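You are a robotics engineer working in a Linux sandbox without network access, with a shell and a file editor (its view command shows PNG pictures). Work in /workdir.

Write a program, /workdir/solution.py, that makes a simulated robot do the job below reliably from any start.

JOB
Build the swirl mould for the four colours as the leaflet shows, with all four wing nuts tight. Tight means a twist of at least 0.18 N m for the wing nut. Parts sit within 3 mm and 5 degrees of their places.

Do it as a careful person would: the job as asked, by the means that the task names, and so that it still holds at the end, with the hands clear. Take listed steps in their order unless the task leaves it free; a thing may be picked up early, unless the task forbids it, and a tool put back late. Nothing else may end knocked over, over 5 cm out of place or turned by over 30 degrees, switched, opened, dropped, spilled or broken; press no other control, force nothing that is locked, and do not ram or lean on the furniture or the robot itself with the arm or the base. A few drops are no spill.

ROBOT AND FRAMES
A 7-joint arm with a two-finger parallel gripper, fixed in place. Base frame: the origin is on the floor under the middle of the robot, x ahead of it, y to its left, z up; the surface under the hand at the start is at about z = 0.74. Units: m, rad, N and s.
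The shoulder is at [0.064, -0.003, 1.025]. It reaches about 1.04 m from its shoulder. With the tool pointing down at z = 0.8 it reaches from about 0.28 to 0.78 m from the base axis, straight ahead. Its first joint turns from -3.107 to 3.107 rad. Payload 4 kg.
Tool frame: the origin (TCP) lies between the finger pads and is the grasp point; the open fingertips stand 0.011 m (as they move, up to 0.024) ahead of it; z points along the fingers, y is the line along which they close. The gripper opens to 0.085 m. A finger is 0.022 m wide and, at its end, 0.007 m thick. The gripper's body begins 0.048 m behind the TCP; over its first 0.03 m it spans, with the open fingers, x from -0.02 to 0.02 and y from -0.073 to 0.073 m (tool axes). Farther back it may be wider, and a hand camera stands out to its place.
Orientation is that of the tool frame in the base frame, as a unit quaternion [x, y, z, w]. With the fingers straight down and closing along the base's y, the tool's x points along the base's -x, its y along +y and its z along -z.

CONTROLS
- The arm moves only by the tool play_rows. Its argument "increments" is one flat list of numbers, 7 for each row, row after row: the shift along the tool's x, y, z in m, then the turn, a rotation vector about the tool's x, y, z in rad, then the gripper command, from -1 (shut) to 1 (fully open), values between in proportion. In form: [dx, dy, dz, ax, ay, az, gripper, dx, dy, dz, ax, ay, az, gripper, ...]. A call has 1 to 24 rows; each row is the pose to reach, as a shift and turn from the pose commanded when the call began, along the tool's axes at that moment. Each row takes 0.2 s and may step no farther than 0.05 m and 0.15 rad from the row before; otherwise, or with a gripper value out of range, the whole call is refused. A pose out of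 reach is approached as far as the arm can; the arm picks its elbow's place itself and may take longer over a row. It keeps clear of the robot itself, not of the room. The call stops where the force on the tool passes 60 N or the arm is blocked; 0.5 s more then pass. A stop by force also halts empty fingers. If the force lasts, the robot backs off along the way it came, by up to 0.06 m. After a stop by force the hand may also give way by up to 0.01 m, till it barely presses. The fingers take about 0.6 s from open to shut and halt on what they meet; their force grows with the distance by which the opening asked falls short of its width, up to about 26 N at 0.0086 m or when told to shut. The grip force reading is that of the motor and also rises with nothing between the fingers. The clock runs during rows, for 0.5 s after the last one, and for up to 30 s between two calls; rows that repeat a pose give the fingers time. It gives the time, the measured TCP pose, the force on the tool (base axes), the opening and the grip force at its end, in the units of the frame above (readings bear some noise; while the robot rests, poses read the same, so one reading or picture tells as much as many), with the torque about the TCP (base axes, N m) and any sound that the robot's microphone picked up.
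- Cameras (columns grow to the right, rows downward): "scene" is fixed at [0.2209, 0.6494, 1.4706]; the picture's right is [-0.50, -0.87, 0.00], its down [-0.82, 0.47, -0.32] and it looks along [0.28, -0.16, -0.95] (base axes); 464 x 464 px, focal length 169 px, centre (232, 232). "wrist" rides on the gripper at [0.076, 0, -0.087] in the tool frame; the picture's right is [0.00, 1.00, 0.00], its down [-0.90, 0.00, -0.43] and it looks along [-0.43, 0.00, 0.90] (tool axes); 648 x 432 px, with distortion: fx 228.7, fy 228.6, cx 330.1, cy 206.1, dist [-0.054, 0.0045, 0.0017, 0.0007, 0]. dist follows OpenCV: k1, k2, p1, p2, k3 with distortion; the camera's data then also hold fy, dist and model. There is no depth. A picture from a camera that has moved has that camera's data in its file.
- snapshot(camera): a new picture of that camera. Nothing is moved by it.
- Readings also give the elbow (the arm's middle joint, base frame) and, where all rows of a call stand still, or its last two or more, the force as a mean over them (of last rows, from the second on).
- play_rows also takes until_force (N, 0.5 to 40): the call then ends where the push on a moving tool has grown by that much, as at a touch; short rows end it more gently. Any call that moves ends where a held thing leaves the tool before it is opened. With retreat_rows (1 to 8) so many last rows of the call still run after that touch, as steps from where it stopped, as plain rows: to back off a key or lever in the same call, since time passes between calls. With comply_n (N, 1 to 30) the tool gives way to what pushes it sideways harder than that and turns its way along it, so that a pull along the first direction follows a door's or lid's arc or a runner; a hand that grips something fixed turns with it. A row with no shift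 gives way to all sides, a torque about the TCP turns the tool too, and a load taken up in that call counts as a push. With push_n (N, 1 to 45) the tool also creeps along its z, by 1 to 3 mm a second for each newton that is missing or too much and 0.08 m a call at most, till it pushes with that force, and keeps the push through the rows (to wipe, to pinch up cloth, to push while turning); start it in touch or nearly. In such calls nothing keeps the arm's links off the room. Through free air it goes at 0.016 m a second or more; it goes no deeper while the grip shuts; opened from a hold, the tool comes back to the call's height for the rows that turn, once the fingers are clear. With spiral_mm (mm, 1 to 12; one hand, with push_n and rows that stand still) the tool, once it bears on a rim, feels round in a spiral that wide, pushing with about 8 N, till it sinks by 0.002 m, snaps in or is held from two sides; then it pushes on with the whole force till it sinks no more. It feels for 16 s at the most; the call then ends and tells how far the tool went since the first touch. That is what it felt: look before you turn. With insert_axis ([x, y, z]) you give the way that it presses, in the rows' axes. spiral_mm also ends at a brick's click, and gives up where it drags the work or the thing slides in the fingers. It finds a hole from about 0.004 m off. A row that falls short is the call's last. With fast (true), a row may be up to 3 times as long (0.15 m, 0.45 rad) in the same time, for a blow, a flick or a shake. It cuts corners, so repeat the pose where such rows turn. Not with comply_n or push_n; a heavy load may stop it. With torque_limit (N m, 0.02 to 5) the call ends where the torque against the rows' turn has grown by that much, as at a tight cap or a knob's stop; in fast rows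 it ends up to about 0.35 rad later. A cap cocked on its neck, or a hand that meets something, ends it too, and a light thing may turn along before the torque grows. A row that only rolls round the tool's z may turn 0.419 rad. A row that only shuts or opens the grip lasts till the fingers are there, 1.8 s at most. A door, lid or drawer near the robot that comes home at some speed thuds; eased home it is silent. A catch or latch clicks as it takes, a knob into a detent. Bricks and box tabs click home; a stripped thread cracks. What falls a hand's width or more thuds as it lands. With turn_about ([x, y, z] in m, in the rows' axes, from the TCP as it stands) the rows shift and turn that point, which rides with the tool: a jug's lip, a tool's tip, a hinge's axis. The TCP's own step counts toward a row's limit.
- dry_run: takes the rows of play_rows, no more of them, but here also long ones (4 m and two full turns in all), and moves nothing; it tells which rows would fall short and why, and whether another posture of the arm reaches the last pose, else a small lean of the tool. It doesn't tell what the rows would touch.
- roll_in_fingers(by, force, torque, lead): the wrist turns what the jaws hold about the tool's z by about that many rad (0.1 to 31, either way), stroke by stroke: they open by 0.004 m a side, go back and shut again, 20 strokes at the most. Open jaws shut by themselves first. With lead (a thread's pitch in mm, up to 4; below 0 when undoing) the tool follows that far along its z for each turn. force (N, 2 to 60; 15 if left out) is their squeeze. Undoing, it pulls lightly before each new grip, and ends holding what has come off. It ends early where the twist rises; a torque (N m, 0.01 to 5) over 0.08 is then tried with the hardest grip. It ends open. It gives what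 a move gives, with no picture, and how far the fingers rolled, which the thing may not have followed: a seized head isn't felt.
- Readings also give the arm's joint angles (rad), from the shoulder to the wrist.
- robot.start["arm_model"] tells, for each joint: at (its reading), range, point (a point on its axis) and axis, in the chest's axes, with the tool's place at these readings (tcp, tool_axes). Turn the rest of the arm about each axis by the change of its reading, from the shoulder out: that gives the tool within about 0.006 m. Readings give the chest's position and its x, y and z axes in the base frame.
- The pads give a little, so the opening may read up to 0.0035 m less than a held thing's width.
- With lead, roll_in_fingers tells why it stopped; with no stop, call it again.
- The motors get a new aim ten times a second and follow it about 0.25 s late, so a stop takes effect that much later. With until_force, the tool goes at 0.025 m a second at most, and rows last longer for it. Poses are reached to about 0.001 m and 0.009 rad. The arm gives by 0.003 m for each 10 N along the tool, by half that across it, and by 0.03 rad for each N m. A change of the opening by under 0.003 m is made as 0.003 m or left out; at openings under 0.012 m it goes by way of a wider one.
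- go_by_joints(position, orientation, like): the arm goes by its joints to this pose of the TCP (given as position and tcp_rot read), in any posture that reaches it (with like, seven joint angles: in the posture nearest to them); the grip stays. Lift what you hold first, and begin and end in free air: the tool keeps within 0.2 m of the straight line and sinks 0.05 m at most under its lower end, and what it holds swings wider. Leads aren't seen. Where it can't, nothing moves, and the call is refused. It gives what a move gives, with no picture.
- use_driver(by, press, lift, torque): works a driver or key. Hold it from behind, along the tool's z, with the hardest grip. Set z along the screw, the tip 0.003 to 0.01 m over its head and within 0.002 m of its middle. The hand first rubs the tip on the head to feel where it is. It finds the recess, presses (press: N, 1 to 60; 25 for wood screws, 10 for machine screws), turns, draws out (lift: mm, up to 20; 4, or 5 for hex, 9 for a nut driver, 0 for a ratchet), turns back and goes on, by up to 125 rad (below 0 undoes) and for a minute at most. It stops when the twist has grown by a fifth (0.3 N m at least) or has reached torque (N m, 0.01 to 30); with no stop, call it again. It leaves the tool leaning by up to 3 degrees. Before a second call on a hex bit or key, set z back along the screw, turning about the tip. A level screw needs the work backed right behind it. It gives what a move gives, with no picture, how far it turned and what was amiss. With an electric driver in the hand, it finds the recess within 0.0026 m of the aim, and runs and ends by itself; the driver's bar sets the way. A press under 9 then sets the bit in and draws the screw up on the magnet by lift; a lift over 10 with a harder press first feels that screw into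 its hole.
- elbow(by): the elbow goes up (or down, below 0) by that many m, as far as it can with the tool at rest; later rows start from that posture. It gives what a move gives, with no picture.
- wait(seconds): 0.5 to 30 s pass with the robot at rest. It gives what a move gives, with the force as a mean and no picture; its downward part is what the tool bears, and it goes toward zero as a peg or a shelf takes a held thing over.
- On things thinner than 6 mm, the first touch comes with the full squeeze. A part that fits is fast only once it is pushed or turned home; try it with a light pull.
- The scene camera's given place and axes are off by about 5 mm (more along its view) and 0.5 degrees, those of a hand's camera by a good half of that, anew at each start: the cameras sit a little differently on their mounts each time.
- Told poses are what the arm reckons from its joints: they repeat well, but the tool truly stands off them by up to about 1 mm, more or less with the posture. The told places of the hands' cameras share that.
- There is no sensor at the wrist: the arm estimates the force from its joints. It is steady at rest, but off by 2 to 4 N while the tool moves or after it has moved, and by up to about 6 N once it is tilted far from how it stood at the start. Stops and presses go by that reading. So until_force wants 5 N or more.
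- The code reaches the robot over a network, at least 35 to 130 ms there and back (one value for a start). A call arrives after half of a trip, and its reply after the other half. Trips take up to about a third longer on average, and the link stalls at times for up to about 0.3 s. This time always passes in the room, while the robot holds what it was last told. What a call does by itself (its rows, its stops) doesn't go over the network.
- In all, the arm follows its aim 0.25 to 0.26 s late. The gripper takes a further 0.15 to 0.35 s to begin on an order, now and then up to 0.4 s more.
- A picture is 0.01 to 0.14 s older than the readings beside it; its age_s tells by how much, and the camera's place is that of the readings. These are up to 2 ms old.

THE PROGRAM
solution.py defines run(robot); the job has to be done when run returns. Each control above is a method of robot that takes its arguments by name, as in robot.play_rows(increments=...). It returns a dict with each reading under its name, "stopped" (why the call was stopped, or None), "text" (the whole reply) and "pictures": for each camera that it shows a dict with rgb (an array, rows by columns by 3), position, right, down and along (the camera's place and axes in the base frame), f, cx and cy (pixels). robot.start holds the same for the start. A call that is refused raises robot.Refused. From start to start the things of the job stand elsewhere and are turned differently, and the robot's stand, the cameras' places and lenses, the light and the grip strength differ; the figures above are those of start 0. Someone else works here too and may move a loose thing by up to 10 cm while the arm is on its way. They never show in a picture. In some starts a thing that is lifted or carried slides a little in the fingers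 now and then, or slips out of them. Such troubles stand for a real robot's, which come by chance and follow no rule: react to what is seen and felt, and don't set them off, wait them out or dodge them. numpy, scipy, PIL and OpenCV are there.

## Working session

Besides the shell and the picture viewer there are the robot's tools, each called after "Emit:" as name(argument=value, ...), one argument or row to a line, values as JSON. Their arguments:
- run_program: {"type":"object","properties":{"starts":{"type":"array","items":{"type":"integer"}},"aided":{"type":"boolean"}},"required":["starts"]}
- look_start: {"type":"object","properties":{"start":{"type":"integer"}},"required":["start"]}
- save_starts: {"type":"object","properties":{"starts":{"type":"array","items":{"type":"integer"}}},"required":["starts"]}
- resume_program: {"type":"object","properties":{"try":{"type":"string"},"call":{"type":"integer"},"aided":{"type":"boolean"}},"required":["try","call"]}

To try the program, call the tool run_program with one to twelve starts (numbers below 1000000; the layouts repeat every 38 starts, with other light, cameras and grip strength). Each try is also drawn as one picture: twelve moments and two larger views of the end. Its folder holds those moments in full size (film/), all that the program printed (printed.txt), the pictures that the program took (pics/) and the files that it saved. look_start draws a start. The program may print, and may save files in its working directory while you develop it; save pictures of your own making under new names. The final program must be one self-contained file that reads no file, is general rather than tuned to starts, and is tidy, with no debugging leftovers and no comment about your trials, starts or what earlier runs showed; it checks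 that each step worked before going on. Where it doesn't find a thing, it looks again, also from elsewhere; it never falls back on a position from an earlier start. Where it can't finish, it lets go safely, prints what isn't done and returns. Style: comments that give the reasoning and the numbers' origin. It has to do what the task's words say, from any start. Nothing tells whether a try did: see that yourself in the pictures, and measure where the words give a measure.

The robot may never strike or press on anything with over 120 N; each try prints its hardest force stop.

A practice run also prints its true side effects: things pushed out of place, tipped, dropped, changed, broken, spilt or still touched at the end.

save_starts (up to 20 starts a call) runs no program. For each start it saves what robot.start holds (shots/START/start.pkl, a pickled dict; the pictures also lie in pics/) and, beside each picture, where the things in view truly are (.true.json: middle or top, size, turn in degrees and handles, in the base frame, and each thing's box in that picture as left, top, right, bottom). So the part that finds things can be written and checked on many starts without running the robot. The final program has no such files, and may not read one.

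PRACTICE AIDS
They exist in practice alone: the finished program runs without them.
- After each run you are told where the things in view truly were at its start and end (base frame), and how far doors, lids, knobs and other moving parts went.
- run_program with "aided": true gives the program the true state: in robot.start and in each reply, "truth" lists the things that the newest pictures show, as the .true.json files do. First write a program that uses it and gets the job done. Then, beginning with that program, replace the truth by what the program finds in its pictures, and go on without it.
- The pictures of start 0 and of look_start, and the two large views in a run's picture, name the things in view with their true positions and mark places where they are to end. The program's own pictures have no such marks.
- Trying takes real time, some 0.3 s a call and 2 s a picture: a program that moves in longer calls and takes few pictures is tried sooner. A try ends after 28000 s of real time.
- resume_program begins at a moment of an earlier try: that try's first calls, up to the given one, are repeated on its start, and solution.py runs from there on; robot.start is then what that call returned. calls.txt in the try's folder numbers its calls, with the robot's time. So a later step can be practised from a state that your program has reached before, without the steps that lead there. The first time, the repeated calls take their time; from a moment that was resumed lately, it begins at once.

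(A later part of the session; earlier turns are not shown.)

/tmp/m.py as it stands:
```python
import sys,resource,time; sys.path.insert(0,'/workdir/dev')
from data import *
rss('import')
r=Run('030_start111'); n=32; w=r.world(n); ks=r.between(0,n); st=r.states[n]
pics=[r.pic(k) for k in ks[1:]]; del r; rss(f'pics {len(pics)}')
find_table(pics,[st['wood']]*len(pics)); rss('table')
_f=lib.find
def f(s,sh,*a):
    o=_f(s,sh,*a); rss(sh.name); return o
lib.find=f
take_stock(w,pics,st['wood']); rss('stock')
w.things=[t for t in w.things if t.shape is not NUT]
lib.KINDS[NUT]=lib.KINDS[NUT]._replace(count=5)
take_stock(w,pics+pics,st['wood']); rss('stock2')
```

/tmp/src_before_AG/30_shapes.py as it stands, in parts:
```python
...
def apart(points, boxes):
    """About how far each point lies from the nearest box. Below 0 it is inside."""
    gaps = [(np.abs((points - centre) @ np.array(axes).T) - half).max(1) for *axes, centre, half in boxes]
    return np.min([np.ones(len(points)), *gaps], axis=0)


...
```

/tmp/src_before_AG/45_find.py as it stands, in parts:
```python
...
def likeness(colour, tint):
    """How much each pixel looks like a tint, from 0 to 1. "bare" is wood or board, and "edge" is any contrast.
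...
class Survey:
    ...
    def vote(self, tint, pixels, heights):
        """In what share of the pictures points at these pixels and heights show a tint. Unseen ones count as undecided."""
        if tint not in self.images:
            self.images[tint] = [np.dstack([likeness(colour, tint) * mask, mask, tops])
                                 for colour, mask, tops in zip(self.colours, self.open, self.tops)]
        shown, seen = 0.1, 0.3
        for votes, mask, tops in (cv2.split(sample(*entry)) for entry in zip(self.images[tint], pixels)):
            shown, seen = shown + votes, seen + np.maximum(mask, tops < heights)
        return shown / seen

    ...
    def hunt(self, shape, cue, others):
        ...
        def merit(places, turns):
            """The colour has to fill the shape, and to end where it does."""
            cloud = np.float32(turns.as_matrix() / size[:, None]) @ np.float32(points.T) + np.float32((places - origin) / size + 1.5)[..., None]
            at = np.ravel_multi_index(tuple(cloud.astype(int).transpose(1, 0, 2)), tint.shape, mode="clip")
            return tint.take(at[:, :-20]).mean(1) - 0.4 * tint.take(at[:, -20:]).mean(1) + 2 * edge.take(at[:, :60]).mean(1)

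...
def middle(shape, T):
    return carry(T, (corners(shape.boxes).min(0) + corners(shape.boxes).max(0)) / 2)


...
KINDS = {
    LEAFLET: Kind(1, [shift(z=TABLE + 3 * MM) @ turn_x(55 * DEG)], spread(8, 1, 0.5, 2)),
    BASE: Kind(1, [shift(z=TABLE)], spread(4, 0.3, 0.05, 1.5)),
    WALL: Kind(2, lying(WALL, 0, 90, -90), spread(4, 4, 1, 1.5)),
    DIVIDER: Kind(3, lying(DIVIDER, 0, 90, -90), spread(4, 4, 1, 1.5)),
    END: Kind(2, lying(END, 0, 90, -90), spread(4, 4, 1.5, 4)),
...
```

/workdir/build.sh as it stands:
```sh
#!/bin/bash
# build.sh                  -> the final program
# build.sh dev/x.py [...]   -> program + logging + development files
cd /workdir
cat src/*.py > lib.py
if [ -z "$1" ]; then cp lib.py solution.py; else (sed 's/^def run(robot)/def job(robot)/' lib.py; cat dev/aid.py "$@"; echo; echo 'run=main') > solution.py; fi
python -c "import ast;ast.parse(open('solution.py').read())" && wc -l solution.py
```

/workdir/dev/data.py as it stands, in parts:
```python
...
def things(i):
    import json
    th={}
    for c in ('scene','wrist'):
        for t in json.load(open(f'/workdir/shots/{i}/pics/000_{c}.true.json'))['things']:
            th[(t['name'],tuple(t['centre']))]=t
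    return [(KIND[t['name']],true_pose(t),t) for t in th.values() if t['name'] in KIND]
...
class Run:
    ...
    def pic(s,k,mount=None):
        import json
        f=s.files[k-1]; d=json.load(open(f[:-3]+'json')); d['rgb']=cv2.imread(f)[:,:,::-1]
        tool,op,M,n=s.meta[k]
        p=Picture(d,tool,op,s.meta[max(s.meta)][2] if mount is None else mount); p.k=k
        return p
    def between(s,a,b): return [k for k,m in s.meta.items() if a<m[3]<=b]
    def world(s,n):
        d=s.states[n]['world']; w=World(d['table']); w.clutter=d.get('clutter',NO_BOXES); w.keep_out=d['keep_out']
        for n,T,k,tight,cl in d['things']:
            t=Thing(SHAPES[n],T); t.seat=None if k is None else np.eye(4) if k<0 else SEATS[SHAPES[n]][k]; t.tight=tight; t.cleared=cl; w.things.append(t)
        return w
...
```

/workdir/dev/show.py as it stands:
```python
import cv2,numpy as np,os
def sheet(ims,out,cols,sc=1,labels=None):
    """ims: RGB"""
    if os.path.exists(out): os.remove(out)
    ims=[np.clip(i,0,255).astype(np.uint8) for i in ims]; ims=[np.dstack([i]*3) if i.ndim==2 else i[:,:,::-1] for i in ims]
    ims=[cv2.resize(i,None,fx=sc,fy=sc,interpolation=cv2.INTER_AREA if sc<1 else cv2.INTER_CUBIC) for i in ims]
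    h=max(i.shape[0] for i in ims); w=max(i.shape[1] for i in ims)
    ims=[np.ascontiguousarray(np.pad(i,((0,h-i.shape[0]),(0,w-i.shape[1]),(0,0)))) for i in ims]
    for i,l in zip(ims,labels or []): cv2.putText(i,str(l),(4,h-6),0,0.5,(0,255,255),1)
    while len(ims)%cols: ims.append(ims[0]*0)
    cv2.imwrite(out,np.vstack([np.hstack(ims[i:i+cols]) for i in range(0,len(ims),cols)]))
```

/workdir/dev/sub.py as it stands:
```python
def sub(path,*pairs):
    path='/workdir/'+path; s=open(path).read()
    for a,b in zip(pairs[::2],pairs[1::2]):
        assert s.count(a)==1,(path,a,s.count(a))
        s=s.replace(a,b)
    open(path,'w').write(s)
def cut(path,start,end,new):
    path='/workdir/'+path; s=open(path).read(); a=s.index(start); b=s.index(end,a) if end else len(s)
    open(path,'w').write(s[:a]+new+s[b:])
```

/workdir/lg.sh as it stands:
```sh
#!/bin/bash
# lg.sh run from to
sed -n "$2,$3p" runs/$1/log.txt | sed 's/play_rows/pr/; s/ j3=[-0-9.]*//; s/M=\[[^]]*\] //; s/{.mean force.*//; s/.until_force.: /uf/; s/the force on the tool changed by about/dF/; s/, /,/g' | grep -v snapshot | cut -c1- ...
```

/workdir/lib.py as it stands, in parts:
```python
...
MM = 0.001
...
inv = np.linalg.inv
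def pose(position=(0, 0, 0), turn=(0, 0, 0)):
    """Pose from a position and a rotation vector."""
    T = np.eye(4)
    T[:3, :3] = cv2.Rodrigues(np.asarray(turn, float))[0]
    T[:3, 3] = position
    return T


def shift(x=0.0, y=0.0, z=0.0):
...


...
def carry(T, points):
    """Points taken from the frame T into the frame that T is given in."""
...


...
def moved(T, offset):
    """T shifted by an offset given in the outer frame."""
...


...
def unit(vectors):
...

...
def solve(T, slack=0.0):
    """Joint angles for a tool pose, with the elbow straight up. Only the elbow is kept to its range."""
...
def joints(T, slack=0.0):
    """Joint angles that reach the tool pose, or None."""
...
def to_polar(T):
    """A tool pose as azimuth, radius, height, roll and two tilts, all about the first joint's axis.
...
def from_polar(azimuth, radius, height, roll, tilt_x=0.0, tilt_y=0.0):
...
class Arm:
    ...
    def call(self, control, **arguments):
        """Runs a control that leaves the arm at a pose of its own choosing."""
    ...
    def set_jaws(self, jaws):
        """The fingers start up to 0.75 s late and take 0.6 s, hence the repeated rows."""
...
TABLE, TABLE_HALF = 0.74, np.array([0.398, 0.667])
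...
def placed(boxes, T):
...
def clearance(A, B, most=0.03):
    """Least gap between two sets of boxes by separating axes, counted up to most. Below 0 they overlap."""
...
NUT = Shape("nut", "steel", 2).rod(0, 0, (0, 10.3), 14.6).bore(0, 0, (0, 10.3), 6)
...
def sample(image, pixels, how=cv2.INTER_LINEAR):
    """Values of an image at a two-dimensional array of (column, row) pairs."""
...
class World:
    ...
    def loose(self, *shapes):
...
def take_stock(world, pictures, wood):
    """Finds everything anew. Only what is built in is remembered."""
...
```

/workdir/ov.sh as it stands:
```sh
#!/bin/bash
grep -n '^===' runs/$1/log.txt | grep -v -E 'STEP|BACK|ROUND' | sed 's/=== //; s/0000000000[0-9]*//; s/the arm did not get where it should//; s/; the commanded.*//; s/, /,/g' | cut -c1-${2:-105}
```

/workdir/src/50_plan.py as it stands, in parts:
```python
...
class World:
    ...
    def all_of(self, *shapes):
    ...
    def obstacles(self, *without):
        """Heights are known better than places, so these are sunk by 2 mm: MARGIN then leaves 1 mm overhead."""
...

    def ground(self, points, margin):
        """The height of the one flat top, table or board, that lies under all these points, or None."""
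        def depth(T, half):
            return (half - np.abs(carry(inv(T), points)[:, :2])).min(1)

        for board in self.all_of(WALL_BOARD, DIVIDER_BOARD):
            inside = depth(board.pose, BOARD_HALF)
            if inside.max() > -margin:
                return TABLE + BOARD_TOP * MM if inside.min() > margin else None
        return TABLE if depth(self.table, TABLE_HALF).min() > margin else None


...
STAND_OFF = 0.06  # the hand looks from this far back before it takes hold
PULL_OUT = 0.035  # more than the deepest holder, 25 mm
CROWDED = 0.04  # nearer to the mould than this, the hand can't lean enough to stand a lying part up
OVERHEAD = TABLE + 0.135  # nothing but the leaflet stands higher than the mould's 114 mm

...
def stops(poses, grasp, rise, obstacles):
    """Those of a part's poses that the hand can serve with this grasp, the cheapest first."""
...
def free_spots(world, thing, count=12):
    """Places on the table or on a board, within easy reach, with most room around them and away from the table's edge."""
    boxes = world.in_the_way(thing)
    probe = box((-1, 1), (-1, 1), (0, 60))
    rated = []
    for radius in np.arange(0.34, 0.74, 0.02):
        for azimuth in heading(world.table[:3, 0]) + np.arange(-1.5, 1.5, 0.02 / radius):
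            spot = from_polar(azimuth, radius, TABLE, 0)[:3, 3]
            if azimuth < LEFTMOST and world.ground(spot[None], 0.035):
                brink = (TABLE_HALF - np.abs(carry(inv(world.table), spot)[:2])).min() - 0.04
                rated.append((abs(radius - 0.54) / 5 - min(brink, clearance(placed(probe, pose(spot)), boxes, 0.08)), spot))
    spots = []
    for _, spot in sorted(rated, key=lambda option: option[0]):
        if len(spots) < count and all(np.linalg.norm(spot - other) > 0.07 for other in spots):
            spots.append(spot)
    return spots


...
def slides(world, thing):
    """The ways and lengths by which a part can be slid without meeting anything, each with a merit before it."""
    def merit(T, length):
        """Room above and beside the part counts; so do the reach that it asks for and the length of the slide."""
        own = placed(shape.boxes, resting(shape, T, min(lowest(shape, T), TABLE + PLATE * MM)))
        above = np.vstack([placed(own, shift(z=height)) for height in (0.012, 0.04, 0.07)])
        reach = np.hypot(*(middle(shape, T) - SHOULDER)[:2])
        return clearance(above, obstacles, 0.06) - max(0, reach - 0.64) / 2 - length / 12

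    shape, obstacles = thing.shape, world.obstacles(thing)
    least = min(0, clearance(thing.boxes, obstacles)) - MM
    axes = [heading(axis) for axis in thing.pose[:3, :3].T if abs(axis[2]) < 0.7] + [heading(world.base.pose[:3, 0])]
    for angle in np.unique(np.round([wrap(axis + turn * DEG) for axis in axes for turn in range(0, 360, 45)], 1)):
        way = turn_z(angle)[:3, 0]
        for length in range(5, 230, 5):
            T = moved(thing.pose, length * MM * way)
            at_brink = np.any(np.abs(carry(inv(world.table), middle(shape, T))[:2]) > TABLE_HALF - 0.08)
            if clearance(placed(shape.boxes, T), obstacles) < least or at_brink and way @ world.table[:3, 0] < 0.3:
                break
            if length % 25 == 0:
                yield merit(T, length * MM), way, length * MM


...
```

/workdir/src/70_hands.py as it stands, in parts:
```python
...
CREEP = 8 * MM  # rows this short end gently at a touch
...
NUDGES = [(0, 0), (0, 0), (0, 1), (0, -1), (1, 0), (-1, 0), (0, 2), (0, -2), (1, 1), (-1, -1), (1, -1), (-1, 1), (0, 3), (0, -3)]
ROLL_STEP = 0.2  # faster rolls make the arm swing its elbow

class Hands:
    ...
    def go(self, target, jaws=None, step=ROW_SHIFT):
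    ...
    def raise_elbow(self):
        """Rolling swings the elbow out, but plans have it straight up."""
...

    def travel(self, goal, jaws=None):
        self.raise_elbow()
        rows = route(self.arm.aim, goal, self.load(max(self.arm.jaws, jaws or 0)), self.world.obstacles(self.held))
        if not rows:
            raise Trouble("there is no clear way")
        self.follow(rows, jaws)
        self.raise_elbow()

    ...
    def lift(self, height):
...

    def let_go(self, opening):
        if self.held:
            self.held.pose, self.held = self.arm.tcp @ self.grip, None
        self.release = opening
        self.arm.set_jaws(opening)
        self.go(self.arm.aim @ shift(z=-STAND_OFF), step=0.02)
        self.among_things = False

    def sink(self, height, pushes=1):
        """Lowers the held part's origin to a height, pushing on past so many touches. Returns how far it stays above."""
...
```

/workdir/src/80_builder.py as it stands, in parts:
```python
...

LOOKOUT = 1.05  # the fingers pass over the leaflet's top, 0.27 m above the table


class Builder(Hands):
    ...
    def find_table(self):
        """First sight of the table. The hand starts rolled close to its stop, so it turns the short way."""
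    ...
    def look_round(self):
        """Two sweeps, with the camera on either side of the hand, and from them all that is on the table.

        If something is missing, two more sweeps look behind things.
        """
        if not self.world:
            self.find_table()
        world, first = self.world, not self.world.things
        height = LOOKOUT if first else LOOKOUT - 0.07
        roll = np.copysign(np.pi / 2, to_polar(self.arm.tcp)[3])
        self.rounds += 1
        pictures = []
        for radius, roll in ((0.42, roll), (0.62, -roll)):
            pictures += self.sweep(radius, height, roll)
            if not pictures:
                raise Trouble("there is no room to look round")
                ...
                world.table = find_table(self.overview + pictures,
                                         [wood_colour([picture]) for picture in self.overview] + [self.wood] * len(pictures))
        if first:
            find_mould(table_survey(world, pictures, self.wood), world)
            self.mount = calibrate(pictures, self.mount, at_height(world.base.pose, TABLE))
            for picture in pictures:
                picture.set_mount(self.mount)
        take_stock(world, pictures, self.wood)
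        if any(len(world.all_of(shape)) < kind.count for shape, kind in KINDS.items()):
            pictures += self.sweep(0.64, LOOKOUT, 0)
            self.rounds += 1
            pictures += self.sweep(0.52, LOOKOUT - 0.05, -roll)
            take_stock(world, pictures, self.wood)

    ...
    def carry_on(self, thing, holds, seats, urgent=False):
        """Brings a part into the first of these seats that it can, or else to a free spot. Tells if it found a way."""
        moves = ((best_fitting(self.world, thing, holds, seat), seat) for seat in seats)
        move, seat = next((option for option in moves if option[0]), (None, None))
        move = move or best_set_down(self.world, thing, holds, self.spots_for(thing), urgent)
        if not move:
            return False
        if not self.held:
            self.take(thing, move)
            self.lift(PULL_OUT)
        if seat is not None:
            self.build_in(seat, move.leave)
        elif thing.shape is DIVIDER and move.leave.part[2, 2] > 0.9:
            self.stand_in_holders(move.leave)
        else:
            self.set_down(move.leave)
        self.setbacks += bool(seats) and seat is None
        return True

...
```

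View /workdir/v.png

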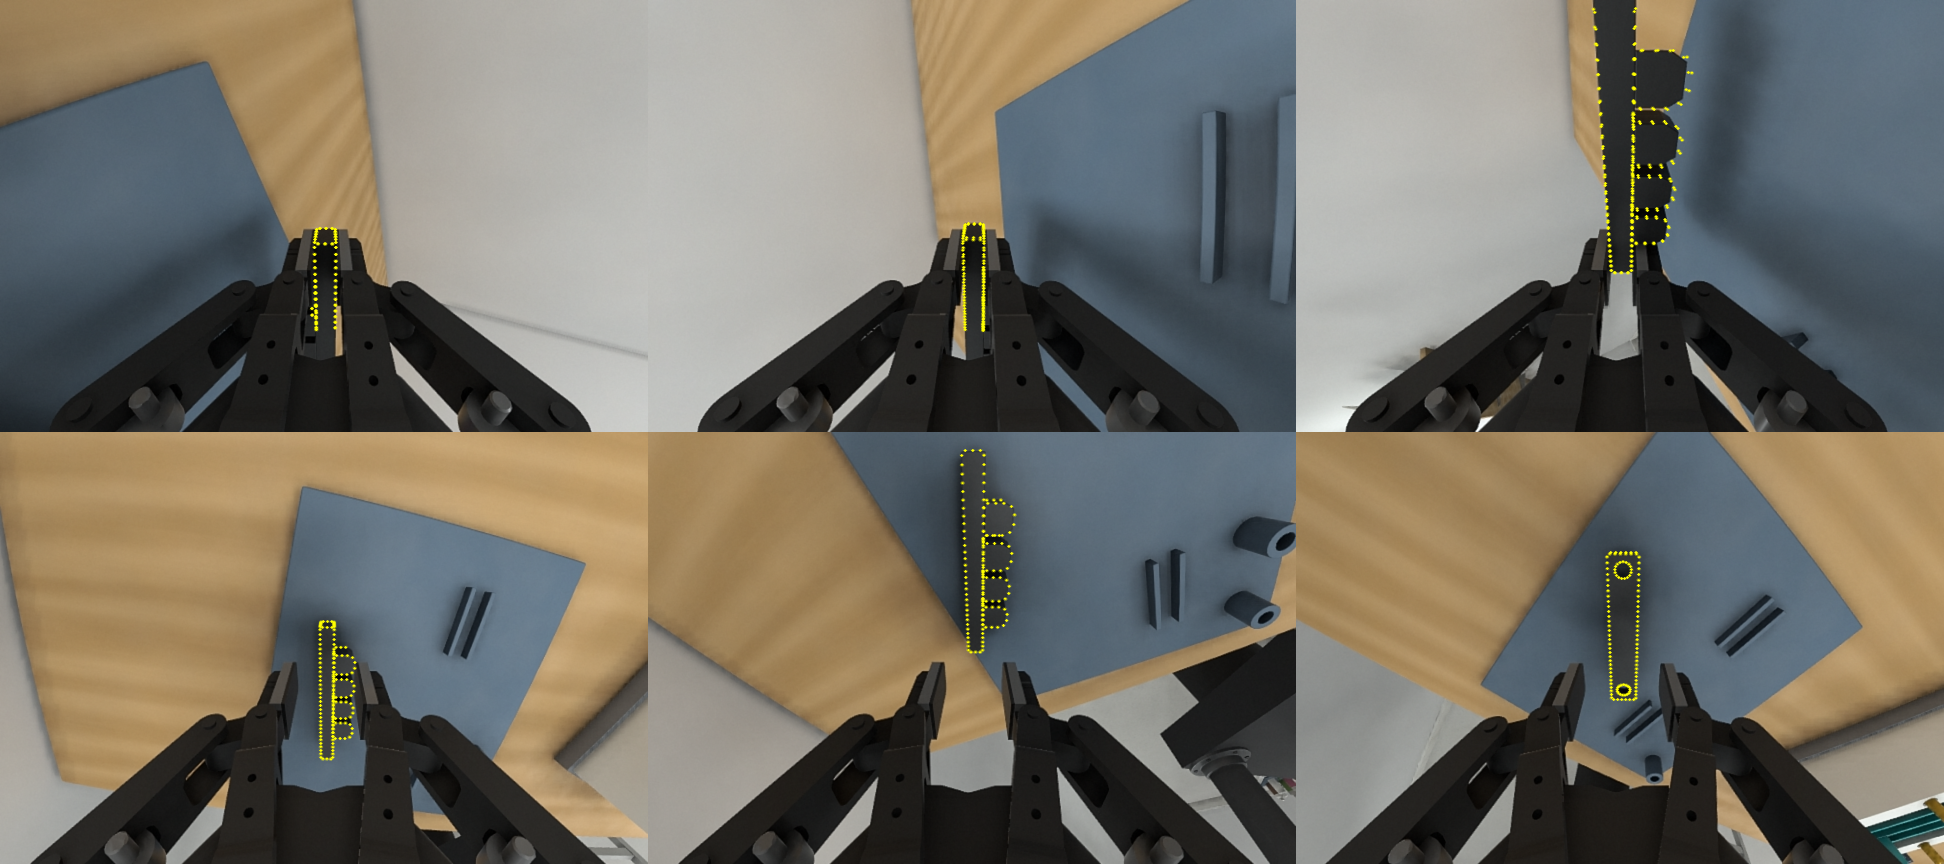

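```bash
cd /workdir; n=$(grep -n 'TROUBLE the fingers missed' runs/030_start104/log.txt | cut -d: -f1); ./lg.sh 030_start104 $((n-14)) $((n+1)) 170; ./ov.sh 030_start104 | grep -A8 'fingers missed'; cd dev; cat > /tmp/t.py <<'EOF'
import sys; sys.path.insert(0,'/workdir/dev')
from data import *
r=Run('030_start111'); ims=[]; last=None
for n,s in sorted(r.states.items()):
    w=r.world(n); P=[(np.round(t.pose[:3,3],3).tolist(),round(t.pose[2,2],2)) for t in w.loose(NUT)]
    if s['tag']=='step' and P!=last: print(n,P)
    if s['tag']=='step': last=P
EOF
OMP_NUM_THREADS=1 python /tmp/t.py
```

```text
=== holds nut 50 err=[-0.5,0.9,0.3] tilt 90/90 yaw 15.0/15.3
=== take nut lean 20 70 w 0.0346 open 0.0566 0.0566 cost 2.18
#382 elbow 0 {'by': 0.2} t=732.2 p=[0.4815,0.1235,0.8749] F=[-1.1,-0.7,-2.1] op=0.0853 ff=0.0  {'out of reach,approached as far as the arm can': 'row 1'}
#383 pr 24  t=738.0 p=[0.4838,0.1016,0.8936] F=[-0.9,1.3,0.2] op=0.0572 ff=0.0  
#384 pr 9  t=740.8 p=[0.4885,0.0986,0.8229] F=[-0.3,-1.0,-0.2] op=0.0572 ff=0.1  
#385 elbow 0 {'by': 0.2} t=742.6 p=[0.4887,0.099,0.8236] F=[-1.9,-0.6,-0.6] op=0.0572 ff=0.0  {'out of reach,approached as far as the arm can': 'row 1'}
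   fit nut p130 n=159 s=0.78 d=[0.2,-0.0,-0.1] [-0.2,-0.9,0.0]
#387 pr 1  t=744.4 p=[0.4855,0.1064,0.7996] F=[-1.0,-0.1,0.0] op=0.0572 ff=0.0  
#388 pr 6 {uf7} t=746.6 p=[0.4814,0.119,0.7665] F=[-1.1,-0.6,0.5] op=0.0572 ff=0.0  
#389 pr 5  t=749.0 p=[0.4815,0.1188,0.7667] F=[-1.0,-0.5,0.5] op=0.0411 ff=0.0  
#390 pr 2 {uf7} t=750.4 p=[0.4825,0.1188,0.7651] F=[-1.9,-0.9,1.1] op=0.0411 ff=0.5 stopped in row 2: the force on the tool changed by as much as was asked; the commanded
#391 pr 1  t=751.4 p=[0.4824,0.1188,0.7651] F=[-1.8,-1.0,1.1] op=0.0411 ff=0.7  
#392 pr 5  t=753.8 p=[0.4828,0.1188,0.7663] F=[0.5,-0.1,1.6] op=0.0 ff=13.1  
=== TROUBLE the fingers missed the nut
=== BACK call 392
746:TROUBLE the fingers missed the nut
780:STOCK complete
789:holds nut 178 err=[0.0,-1.1,0.3] tilt 90/90 yaw 160.0/-20.3
790:take nut lean 20 70 w 0.0346 open 0.0566 0.0566 cost 1.99
860:nut s=0.78 n=153 [-0.3,-0.5,4.8] [-0.1,0.1,60.2]
868:nut s=0.62 n=121 [-0.5,0.4,3.9] [0.2,-0.3,61.1]
938:nut s=0.72 n=141 [0.2,0.2,2.1] [-0.2,0.1,14.8]
947:holds nut 122 err=[0.3,-1.5,0.3] tilt 90/91 yaw 167.0/167.1
948:take nut lean 1 90 w 0.0346 open 0.0566 0.0566 cost 2.66
32 [([0.575, 0.142, 0.755], np.float64(-0.0)), ([0.341, 0.235, 0.747], np.float64(-0.0)), ([0.449, 0.085, 0.747], np.float64(0.0)), ([0.815, 0.116, 0.747], np.float64(-0.0))]
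84 [([0.574, 0.143, 0.755], np.float64(0.0)), ([0.449, 0.086, 0.747], np.float64(0.0)), ([0.815, 0.116, 0.747], np.float64(0.0)), ([0.873, 0.481, 0.748], np.float64(0.38))]
255 [([0.575, 0.143, 0.755], np.float64(0.0)), ([0.815, 0.116, 0.747], np.float64(-0.0)), ([0.45, 0.086, 0.747], np.float64(0.12))]
434 [([0.576, 0.144, 0.755], np.float64(0.01)), ([0.45, 0.086, 0.747], np.float64(0.11)), ([0.816, 0.116, 0.747], np.float64(-0.0)), ([0.621, 0.259, 0.756], np.float64(-0.11))]
566 [([0.576, 0.144, 0.755], np.float64(0.03)), ([0.815, 0.116, 0.747], np.float64(0.0)), ([0.449, 0.086, 0.747], np.float64(0.0)), ([0.62, 0.258, 0.755], np.float64(-0.0))]
632 [([0.576, 0.143, 0.755], np.float64(-0.0)), ([0.449, 0.086, 0.747], np.float64(0.0)), ([0.816, 0.116, 0.747], np.float64(-0.0))]
713 [([0.449, 0.086, 0.747], np.float64(0.0)), ([0.816, 0.116, 0.747], np.float64(-0.0))]
797 [([0.093, 0.553, 0.755], np.float64(-0.0)), ([0.816, 0.116, 0.747], np.float64(-0.0))]
828 [([0.816, 0.116, 0.747], np.float64(-0.0))]
913 [([0.093, 0.552, 0.756], np.float64(0.0))]
945 []
1040 [([0.843, 0.45, 0.799], np.float64(-0.73))]
1138 [([0.854, 0.459, 0.787], np.float64(-0.74))]
1241 [([0.854, 0.462, 0.786], np.float64(-0.74))]
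1283 [([0.835, 0.442, 0.779], np.float64(-0.47))]
1401 [([0.844, 0.455, 0.788], np.float64(-0.87))]
```

```bash
cd /workdir/dev; python - <<'EOF'
from sub import *
# posture
sub('src/70_hands.py','''    def travel(self, goal, jaws=None):
''','''    def right_shoulder(self):
        """The same shape of the arm can be had with the first and third joints turned half round, close to their stops.

        With the upper arm upright, as it is when the hand is drawn in, the two turn back and the tool stays put.
        """
        self.raise_elbow()
        if abs(self.arm.reply["joint angles"][2]) > np.pi / 2:
            azimuth, _, _, roll = to_polar(self.arm.tcp)[:4]
            T = from_polar(azimuth, 0.34, LOOKOUT, np.clip(roll, -2, 2))
            self.arm.go(T)
            self.raise_elbow()
            self.arm.call(self.robot.go_by_joints, position=T[:3, 3].tolist(), like=solve(T).tolist(),
                          orientation=Rotation.from_matrix(T[:3, :3]).as_quat().tolist())

    def travel(self, goal, jaws=None):
''',
'''ROLL_STEP = 0.2 ''','''LOOKOUT = 1.05  # the fingers pass over the leaflet's top, 0.27 m above the table
ROLL_STEP = 0.2 ''',
'''    def let_go(self, opening):
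''','''    def leave_brink(self):
        """A part that slips out near the table's edge may fall to the floor, so it comes inwards before it goes up."""
        world, load, start = self.world, self.load(0), self.arm.aim

        def free(T):
            return (joints(T) is not None and clearance(placed(load, T), world.obstacles(self.held)) > 0.025
                    and clearance(placed(self.held.shape.boxes, T @ self.grip), world.keep_out[-1:], 0.1) > 1.5 * CROWDED)

        lengths = np.arange(0.02, BRINK - world.from_edge(middle(self.held.shape, start @ self.grip)), 0.01)
        path = list(itertools.takewhile(free, (moved(start, length * world.table[:3, 0]) for length in lengths)))
        if path:
            self.go(path[-1], step=0.015)

    def let_go(self, opening):
''',
'''        self.arm.set_jaws(opening)
        self.go(self.arm.aim @ shift(z=-STAND_OFF), step=0.02)
''','''        self.arm.set_jaws(opening)
        if abs(self.arm.tcp[2, 1]) > 0.7:  # one finger is under the part, and would tip it if it left along its own length
            self.go(moved(self.arm.aim, -0.017 * unit(self.arm.tcp[:3, 2] * (1, 1, 0))), step=CREEP / 2)
        self.go(self.arm.aim @ shift(z=-STAND_OFF), step=0.02)
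''')
sub('src/80_builder.py','''LOOKOUT = 1.05  # the fingers pass over the leaflet's top, 0.27 m above the table

''','',
'''        if not self.world:
            self.find_table()
''','''        self.right_shoulder()
        if not self.world:
            self.find_table()
''',
'''        If something is missing, two more sweeps look behind things.''','''        If something is missing, or a look round hasn't helped, two more sweeps look behind things.''',
'''        if any(len(world.all_of(shape)) < kind.count for shape, kind in KINDS.items()):''',
'''        if self.setbacks > 2 or any(len(world.all_of(shape)) < kind.count for shape, kind in KINDS.items()):''',
'''            self.lift(PULL_OUT)
''','''            self.lift(PULL_OUT)
            self.leave_brink()
''')
sub('src/50_plan.py','''    def ground(self, points, margin):''','''    def from_edge(self, point):
        return (TABLE_HALF - np.abs(carry(inv(self.table), point)[:2])).min()

    def ground(self, points, margin):''',
'''OVERHEAD = TABLE''','''BRINK = 0.15  # a part that falls nearer to the table's edge than this may roll off
OVERHEAD = TABLE''',
'''                brink = (TABLE_HALF - np.abs(carry(inv(world.table), spot)[:2])).min() - 0.04
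                rated.append((abs(radius - 0.54) / 5 - min(brink, clearance(placed(probe, pose(spot)), boxes, 0.08)), spot))
''','''                room = clearance(placed(probe, pose(spot)), boxes, 0.08)
                rated.append((abs(radius - 0.54) / 5 - room - min(world.from_edge(spot), BRINK) / 2, spot))
''',
'''            at_brink = np.any(np.abs(carry(inv(world.table), middle(shape, T))[:2]) > TABLE_HALF - 0.08)
            if clearance(placed(shape.boxes, T), obstacles) < least or at_brink and way @ world.table[:3, 0] < 0.3:
''','''            if clearance(placed(shape.boxes, T), obstacles) < least or world.from_edge(middle(shape, T)) < inside:
''',
'''    least = min(0, clearance(thing.boxes, obstacles)) - MM
''','''    least = min(0, clearance(thing.boxes, obstacles)) - MM
    inside = min(BRINK / 2, world.from_edge(middle(shape, thing.pose)))
''')
# memory
sub('src/45_find.py','''            """The colour has to fill the shape, and to end where it does."""
''','''            """The colour has to fill the shape, and to end where it does. Many poses are rated in batches, to save memory."""
            if len(turns) > 2000:
                return np.hstack([merit(places[i:i + 2000], turns[i:i + 2000]) for i in range(0, len(turns), 2000)])
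''',
'''        if tint not in self.images:
            self.images[tint] = [np.dstack([likeness(colour, tint) * mask, mask, tops])
                                 for colour, mask, tops in zip(self.colours, self.open, self.tops)]
        shown, seen = 0.1, 0.3
        for votes, mask, tops in (cv2.split(sample(*entry)) for entry in zip(self.images[tint], pixels)):
            shown, seen''','''        if tint not in self.images:
            self.images[tint] = [np.float32(likeness(colour, tint) * mask) for colour, mask in zip(self.colours, self.open)]
        shown, seen = 0.1, 0.3
        for *images, where in zip(self.images[tint], self.open, self.tops, pixels):
            votes, mask, tops = (sample(image, where) for image in images)
            shown, seen''')
EOF
cd ..; ./build.sh; cd dev; OMP_NUM_THREADS=1 python /tmp/m.py
```

```text
2428 solution.py
import 95 95 1.9
pics 12 175 174 2.1
table 266 178 4.1
leaflet 324 288 6.5
base 324 287 7.5
wall 324 288 10.1
divider 503 404 28.8
end 503 399 31.6
pin 503 398 33.7
comb 503 392 35.6
bar 503 393 37.4
nut 503 394 40.7
divider board 503 395 42.2
wall board 503 393 43.2
stock 503 287 43.7
leaflet 535 499 47.7
base 535 497 49.7
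wall 535 497 53.9
divider 535 516 60.4
end 535 502 65.4
pin 535 501 69.3
comb 535 498 72.6
bar 535 496 75.6
nut 632 632 107.9
divider board 632 632 110.3
wall board 632 632 112.2
stock2 632 632 113.2
```

```bash
cd /workdir/dev; python - <<'EOF'
from sub import *
sub('src/30_shapes.py','''    gaps = [(np.abs((points - centre) @ np.array(axes).T) - half).max(1) for *axes, centre, half in boxes]
    return np.min([np.ones(len(points)), *gaps], axis=0)''','''    gaps = ((np.abs((points - centre) @ np.array(axes).T) - half).max(1) for *axes, centre, half in boxes)
    return functools.reduce(np.minimum, gaps, np.ones(len(points)))''')
EOF
cd ..; ./build.sh; cd dev; cat > /tmp/m2.py <<'EOF'
import sys,resource,time,tracemalloc; sys.path.insert(0,'/workdir/dev')
from data import *
r=Run('030_start111'); n=32; w=r.world(n); ks=r.between(0,n); st=r.states[n]
tracemalloc.start()
pics=[r.pic(k) for k in ks[1:]]; del r
def rep(t): c,p=tracemalloc.get_traced_memory(); print(t,c>>20,p>>20); tracemalloc.reset_peak()
rep('pics')
for name in ('hunt','without','search'):
    def mk(name):
        f=getattr(Survey,name)
        def g(s,*a): rep('  before '+name); o=f(s,*a); rep(name); return o
        setattr(Survey,name,g)
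    if name!='search': mk(name)
take_stock(w,pics,st['wood']); rep('stock'); print(resource.getrusage(0).ru_maxrss//1024)
EOF
OMP_NUM_THREADS=1 python /tmp/m2.py
```

```text
2428 solution.py
pics 38 39
  before without 143 196
without 169 176
  before hunt 169 169
hunt 247 274
  before without 247 258
without 272 280
  before hunt 221 272
hunt 299 326
stock 143 313
469
```

```bash
cd /workdir; ls; wc -l src/*.py; cat build.sh; ls runs 2>/dev/null | tail; ls | head -50
```

```text
build.sh
crop.py
data
dev
explib.py
lg.sh
lib.py
ov.sh
pics
runs
sheet.py
shots
solution.py
src
start0
tab.py
tab2.py
v
v.png
    19 src/00_head.py
    85 src/10_geometry.py
   138 src/20_arm.py
   264 src/30_shapes.py
   187 src/40_vision.py
   346 src/45_find.py
   459 src/50_plan.py
   142 src/60_mould.py
   131 src/65_stock.py
   385 src/70_hands.py
   250 src/80_builder.py
    22 src/90_run.py
  2428 total
#!/bin/bash
# build.sh                  -> the final program
# build.sh dev/x.py [...]   -> program + logging + development files
cd /workdir
cat src/*.py > lib.py
if [ -z "$1" ]; then cp lib.py solution.py; else (sed 's/^def run(robot)/def job(robot)/' lib.py; cat dev/aid.py "$@"; echo; echo 'run=main') > solution.py; fi
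python -c "import ast;ast.parse(open('solution.py').read())" && wc -l solution.py
030_start111
030_start76
030_start77
030_start79
030_start81
030_start83
030_start87
030_start90
030_start93
030_start95
build.sh
crop.py
data
dev
explib.py
lg.sh
lib.py
ov.sh
pics
runs
sheet.py
shots
solution.py
src
start0
tab.py
tab2.py
v
v.png
```

```bash
cd /workdir; cat src/00_head.py src/10_geometry.py src/20_arm.py
```

```text
"""Builds the swirl mould as its leaflet shows."""

import copy
import functools
import itertools
import math
from collections import Counter, namedtuple

import cv2
import numpy as np
from scipy import ndimage
from scipy.optimize import linear_sum_assignment
from scipy.spatial.transform import Rotation


class Trouble(Exception):
    """A step did not go as planned. The builder then looks again and plans anew."""


# ---------------------------------------------------------------------------
# Geometry. A pose is a 4 x 4 matrix; lengths are in m and angles in rad.
# ---------------------------------------------------------------------------

MM = 0.001
DEG = np.pi / 180
UP = np.array([0.0, 0.0, 1.0])
inv = np.linalg.inv


def pose(position=(0, 0, 0), turn=(0, 0, 0)):
    """Pose from a position and a rotation vector."""
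    T = np.eye(4)
    T[:3, :3] = cv2.Rodrigues(np.asarray(turn, float))[0]
    T[:3, 3] = position
    return T


def shift(x=0.0, y=0.0, z=0.0):
    return pose((x, y, z))


def turn_x(angle):
    return pose(turn=(angle, 0, 0))


def turn_y(angle):
    return pose(turn=(0, angle, 0))


def turn_z(angle):
    return pose(turn=(0, 0, angle))


def carry(T, points):
    """Points taken from the frame T into the frame that T is given in."""
    return np.asarray(points) @ T[:3, :3].T + T[:3, 3]


def rotvec(T):
    return Rotation.from_matrix(T[:3, :3]).as_rotvec()


def moved(T, offset):
    """T shifted by an offset given in the outer frame."""
    return pose(offset) @ T


def at_height(T, z):
    return moved(T, (0, 0, z - T[2, 3]))


def between(A, B, share):
    """Pose that lies this share of the way from A to B."""
    step = inv(A) @ B
    return A @ pose(share * step[:3, 3], share * rotvec(step))


def gap(A, B):
    """Distance and angle between two poses."""
    step = inv(A) @ B
    return np.linalg.norm(step[:3, 3]), np.linalg.norm(rotvec(step))


def within(A, B, far, angle):
    return bool(np.all(np.less(gap(A, B), (far, angle))))


def heading(vector):
    return np.arctan2(vector[1], vector[0])


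def wrap(angle):
    return (angle + np.pi) % (2 * np.pi) - np.pi


def unit(vectors):
    return vectors / np.maximum(np.linalg.norm(vectors, axis=-1, keepdims=True), 1e-12)


def spaced(low, high, step):
    """Evenly spaced values from low to high, no farther apart than step."""
    return np.linspace(low, high, max(2, int(np.ceil((high - low) / step)) + 1))


# ---------------------------------------------------------------------------
# The arm: what it can reach, and the calls that move it.
# ---------------------------------------------------------------------------

# From the arm model: where the first two axes cross, then the lengths up to the TCP.
SHOULDER = np.array([0.06, 0.0, 1.025])
UPPER_ARM, FOREARM, HAND = 0.4208, 0.3143, 0.3095
# The joints' ranges, drawn in so that plans keep off the stops and off a straight elbow or wrist.
# The first joint ends early on the left, where the robot's own mast stands.
JOINT_LOW = np.array([-2.9, -1.0, -2.9, 0.38, -2.6, 0.2, -2.95])
JOINT_HIGH = np.array([1.7, 2.1, 2.9, 2.45, 2.6, 1.98, 2.95])
LEFTMOST = JOINT_HIGH[0] - 0.1
SLACK = 0.06  # on its way the arm may go this much nearer to the stops
WIDEST = 0.085
MOST_ROWS = 24
ROW_SHIFT, ROW_TURN = 0.045, 0.14  # a little under what one row may step
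AIM_SHIFT, AIM_TURN = 0.6 * MM, 0.35 * DEG  # the arm rounds its aim by up to this much


def solve(T, slack=0.0):
    """Joint angles for a tool pose, with the elbow straight up. Only the elbow is kept to its range."""
    x, y, z = (T[:3, 3] - HAND * T[:3, 2] - SHOULDER).tolist()
    bend = (x * x + y * y + z * z - UPPER_ARM**2 - FOREARM**2) / (2 * UPPER_ARM * FOREARM)
    swing, elbow = math.atan2(y, x), min(max(math.acos(max(min(bend, 1), -1)), JOINT_LOW[3] - slack), JOINT_HIGH[3] + slack)
    pitch = math.atan2(math.hypot(x, y), z) - math.atan2(FOREARM * math.sin(elbow), UPPER_ARM + FOREARM * math.cos(elbow))
    a, b, c, d = math.cos(swing), math.sin(swing), math.cos(pitch + elbow), math.sin(pitch + elbow)
    rest = np.array([[a * c, b * c, -d], [-b, a, 0], [a * d, b * d, c]]) @ T[:3, :3]
    return np.array([swing, pitch, 0.0, elbow, math.atan2(-rest[1, 2], rest[0, 2]),
                     math.atan2(math.hypot(*rest[:2, 2]), rest[2, 2]), math.atan2(rest[2, 1], rest[2, 0])])


def joints(T, slack=0.0):
    """Joint angles that reach the tool pose, or None."""
    angles = solve(T, slack)
    return angles if ((JOINT_LOW - slack < angles) & (angles < JOINT_HIGH + slack)).all() else None


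def tool_at(angles):
    swing, pitch, _, elbow, twist, bend, roll = angles
    return (pose(SHOULDER, swing * UP) @ turn_y(pitch) @ shift(z=UPPER_ARM) @ turn_y(elbow) @ shift(z=FOREARM)
            @ turn_z(-twist) @ turn_y(bend) @ turn_z(np.pi - roll) @ shift(z=HAND))


def to_polar(T):
    """A tool pose as azimuth, radius, height, roll and two tilts, all about the first joint's axis.

    The roll is close to the last joint's angle: 0 with the camera on the far side.
    """
    out = T[:3, 3] - SHOULDER
    local = turn_z(-heading(out)) @ T
    tilt = unit(np.cross(-UP, local[:3, 2])) * np.arccos(np.clip(-local[2, 2], -1, 1))
    roll = heading((pose(turn=-tilt) @ local)[:3, 0])
    return np.array([heading(out), np.hypot(*out[:2]), T[2, 3], roll, *tilt[:2]])


def from_polar(azimuth, radius, height, roll, tilt_x=0.0, tilt_y=0.0):
    return (shift(*SHOULDER[:2]) @ turn_z(azimuth) @ pose((radius, 0, height), (tilt_x, tilt_y, 0))
            @ turn_z(roll) @ turn_x(np.pi))


def arc(A, B, bulge=0.0):
    """Poses from A to B with all joints turning evenly, so that none meets its stop. A bulge is added halfway."""
    a, b = joints(A, SLACK), joints(B, SLACK)
    shares = spaced(0, 1, 0.1 / max((np.abs(b - a) + np.pi * np.abs(bulge)).max(), 0.1))
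    return [tool_at(a + share * (b - a) + np.sin(np.pi * share) * bulge) for share in shares]


def rows_along(chain, step=ROW_SHIFT):
    """Rows through a chain of poses. They start and end gently, and peak at 1.3 times the mean speed."""
    times = np.cumsum([0] + [max(far / step, angle / ROW_TURN, 1e-6) for far, angle in map(gap, chain, chain[1:])])
    even = np.linspace(0, 1, int(1.3 * times[-1]) + 2)[1:]
    places = np.interp(times[-1] * (even - 0.3 * np.sin(2 * np.pi * even) / (2 * np.pi)), times, range(len(chain)))
    legs = np.minimum(places.astype(int), len(chain) - 2)
    return [between(chain[leg], chain[leg + 1], place - leg) for leg, place in zip(legs, places)]


def stop_on(path, T):
    """Where the command stands after a stop at the measured pose T: on the path, and as far along it as T."""
    legs = [(between(A, B, share), B[:3, 3] - A[:3, 3]) for A, B in zip(path, path[1:])
            for share in spaced(0, 1, 0.25 * MM / max(gap(A, B)[0], 0.05 * gap(A, B)[1], MM))]
    P, way = min(legs, key=lambda leg: np.linalg.norm(leg[0][:3, 3] - T[:3, 3]) + 0.05 * np.abs(leg[0] - T)[:3, :3].max())
    return moved(P, unit(way) * (unit(way) @ (T[:3, 3] - P[:3, 3])))


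class Arm:
    """Keeps track of the measured pose and of the commanded one, from which all rows count."""

    def __init__(self, robot):
        self.robot = robot
        self.jaws = WIDEST
        self.read(robot.start)
        self.aim = self.tcp

    def read(self, reply):
        self.reply = reply
        self.tcp = pose(reply["position"], Rotation.from_quat(reply["tcp_rot"]).as_rotvec())
        self.opening = reply["opening"]
        self.force = np.array(reply["force"])

    def call(self, control, **arguments):
        """Runs a control that leaves the arm at a pose of its own choosing."""
        try:
            self.read(control(**arguments))
        except self.robot.Refused as refusal:
            raise Trouble(f"the robot refused a move ({refusal})") from refusal
        self.aim = self.tcp
        return self.reply["stopped"]

    def play(self, poses, jaws=None, **options):
        """Goes through the poses. Returns why the arm stopped early, or None."""
        if jaws is not None:
            self.jaws = float(np.clip(jaws, 0, WIDEST))
        for first in range(0, len(poses), MOST_ROWS):
            batch = poses[first:first + MOST_ROWS]
            steps = [inv(self.aim) @ T for T in batch]
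            rows = [[*step[:3, 3], *rotvec(step), 2 * self.jaws / WIDEST - 1] for step in steps]
            start = self.aim
            stopped = self.call(self.robot.play_rows, increments=np.ravel(rows).tolist(), **options)
            if stopped:
                self.aim = stop_on([start, *batch], self.tcp)
                return stopped
            self.aim = batch[-1]
        return None

    def sync(self):
        """In free air the command lies within the rounding of the measured pose; this draws the record to it."""
        offset = np.clip(self.aim[:3, 3] - self.tcp[:3, 3], -AIM_SHIFT, AIM_SHIFT)
        turn = np.clip(rotvec(inv(self.tcp) @ self.aim), -AIM_TURN, AIM_TURN)
        self.aim = moved(self.tcp @ pose(turn=turn), offset)

    def go(self, target, jaws=None, step=ROW_SHIFT, **options):
        return self.play(rows_along([self.aim, target], step), jaws, **options)

    def set_jaws(self, jaws):
        """The fingers start up to 0.75 s late and take 0.6 s, hence the repeated rows."""
        return self.play([self.aim] * 5, jaws)
```

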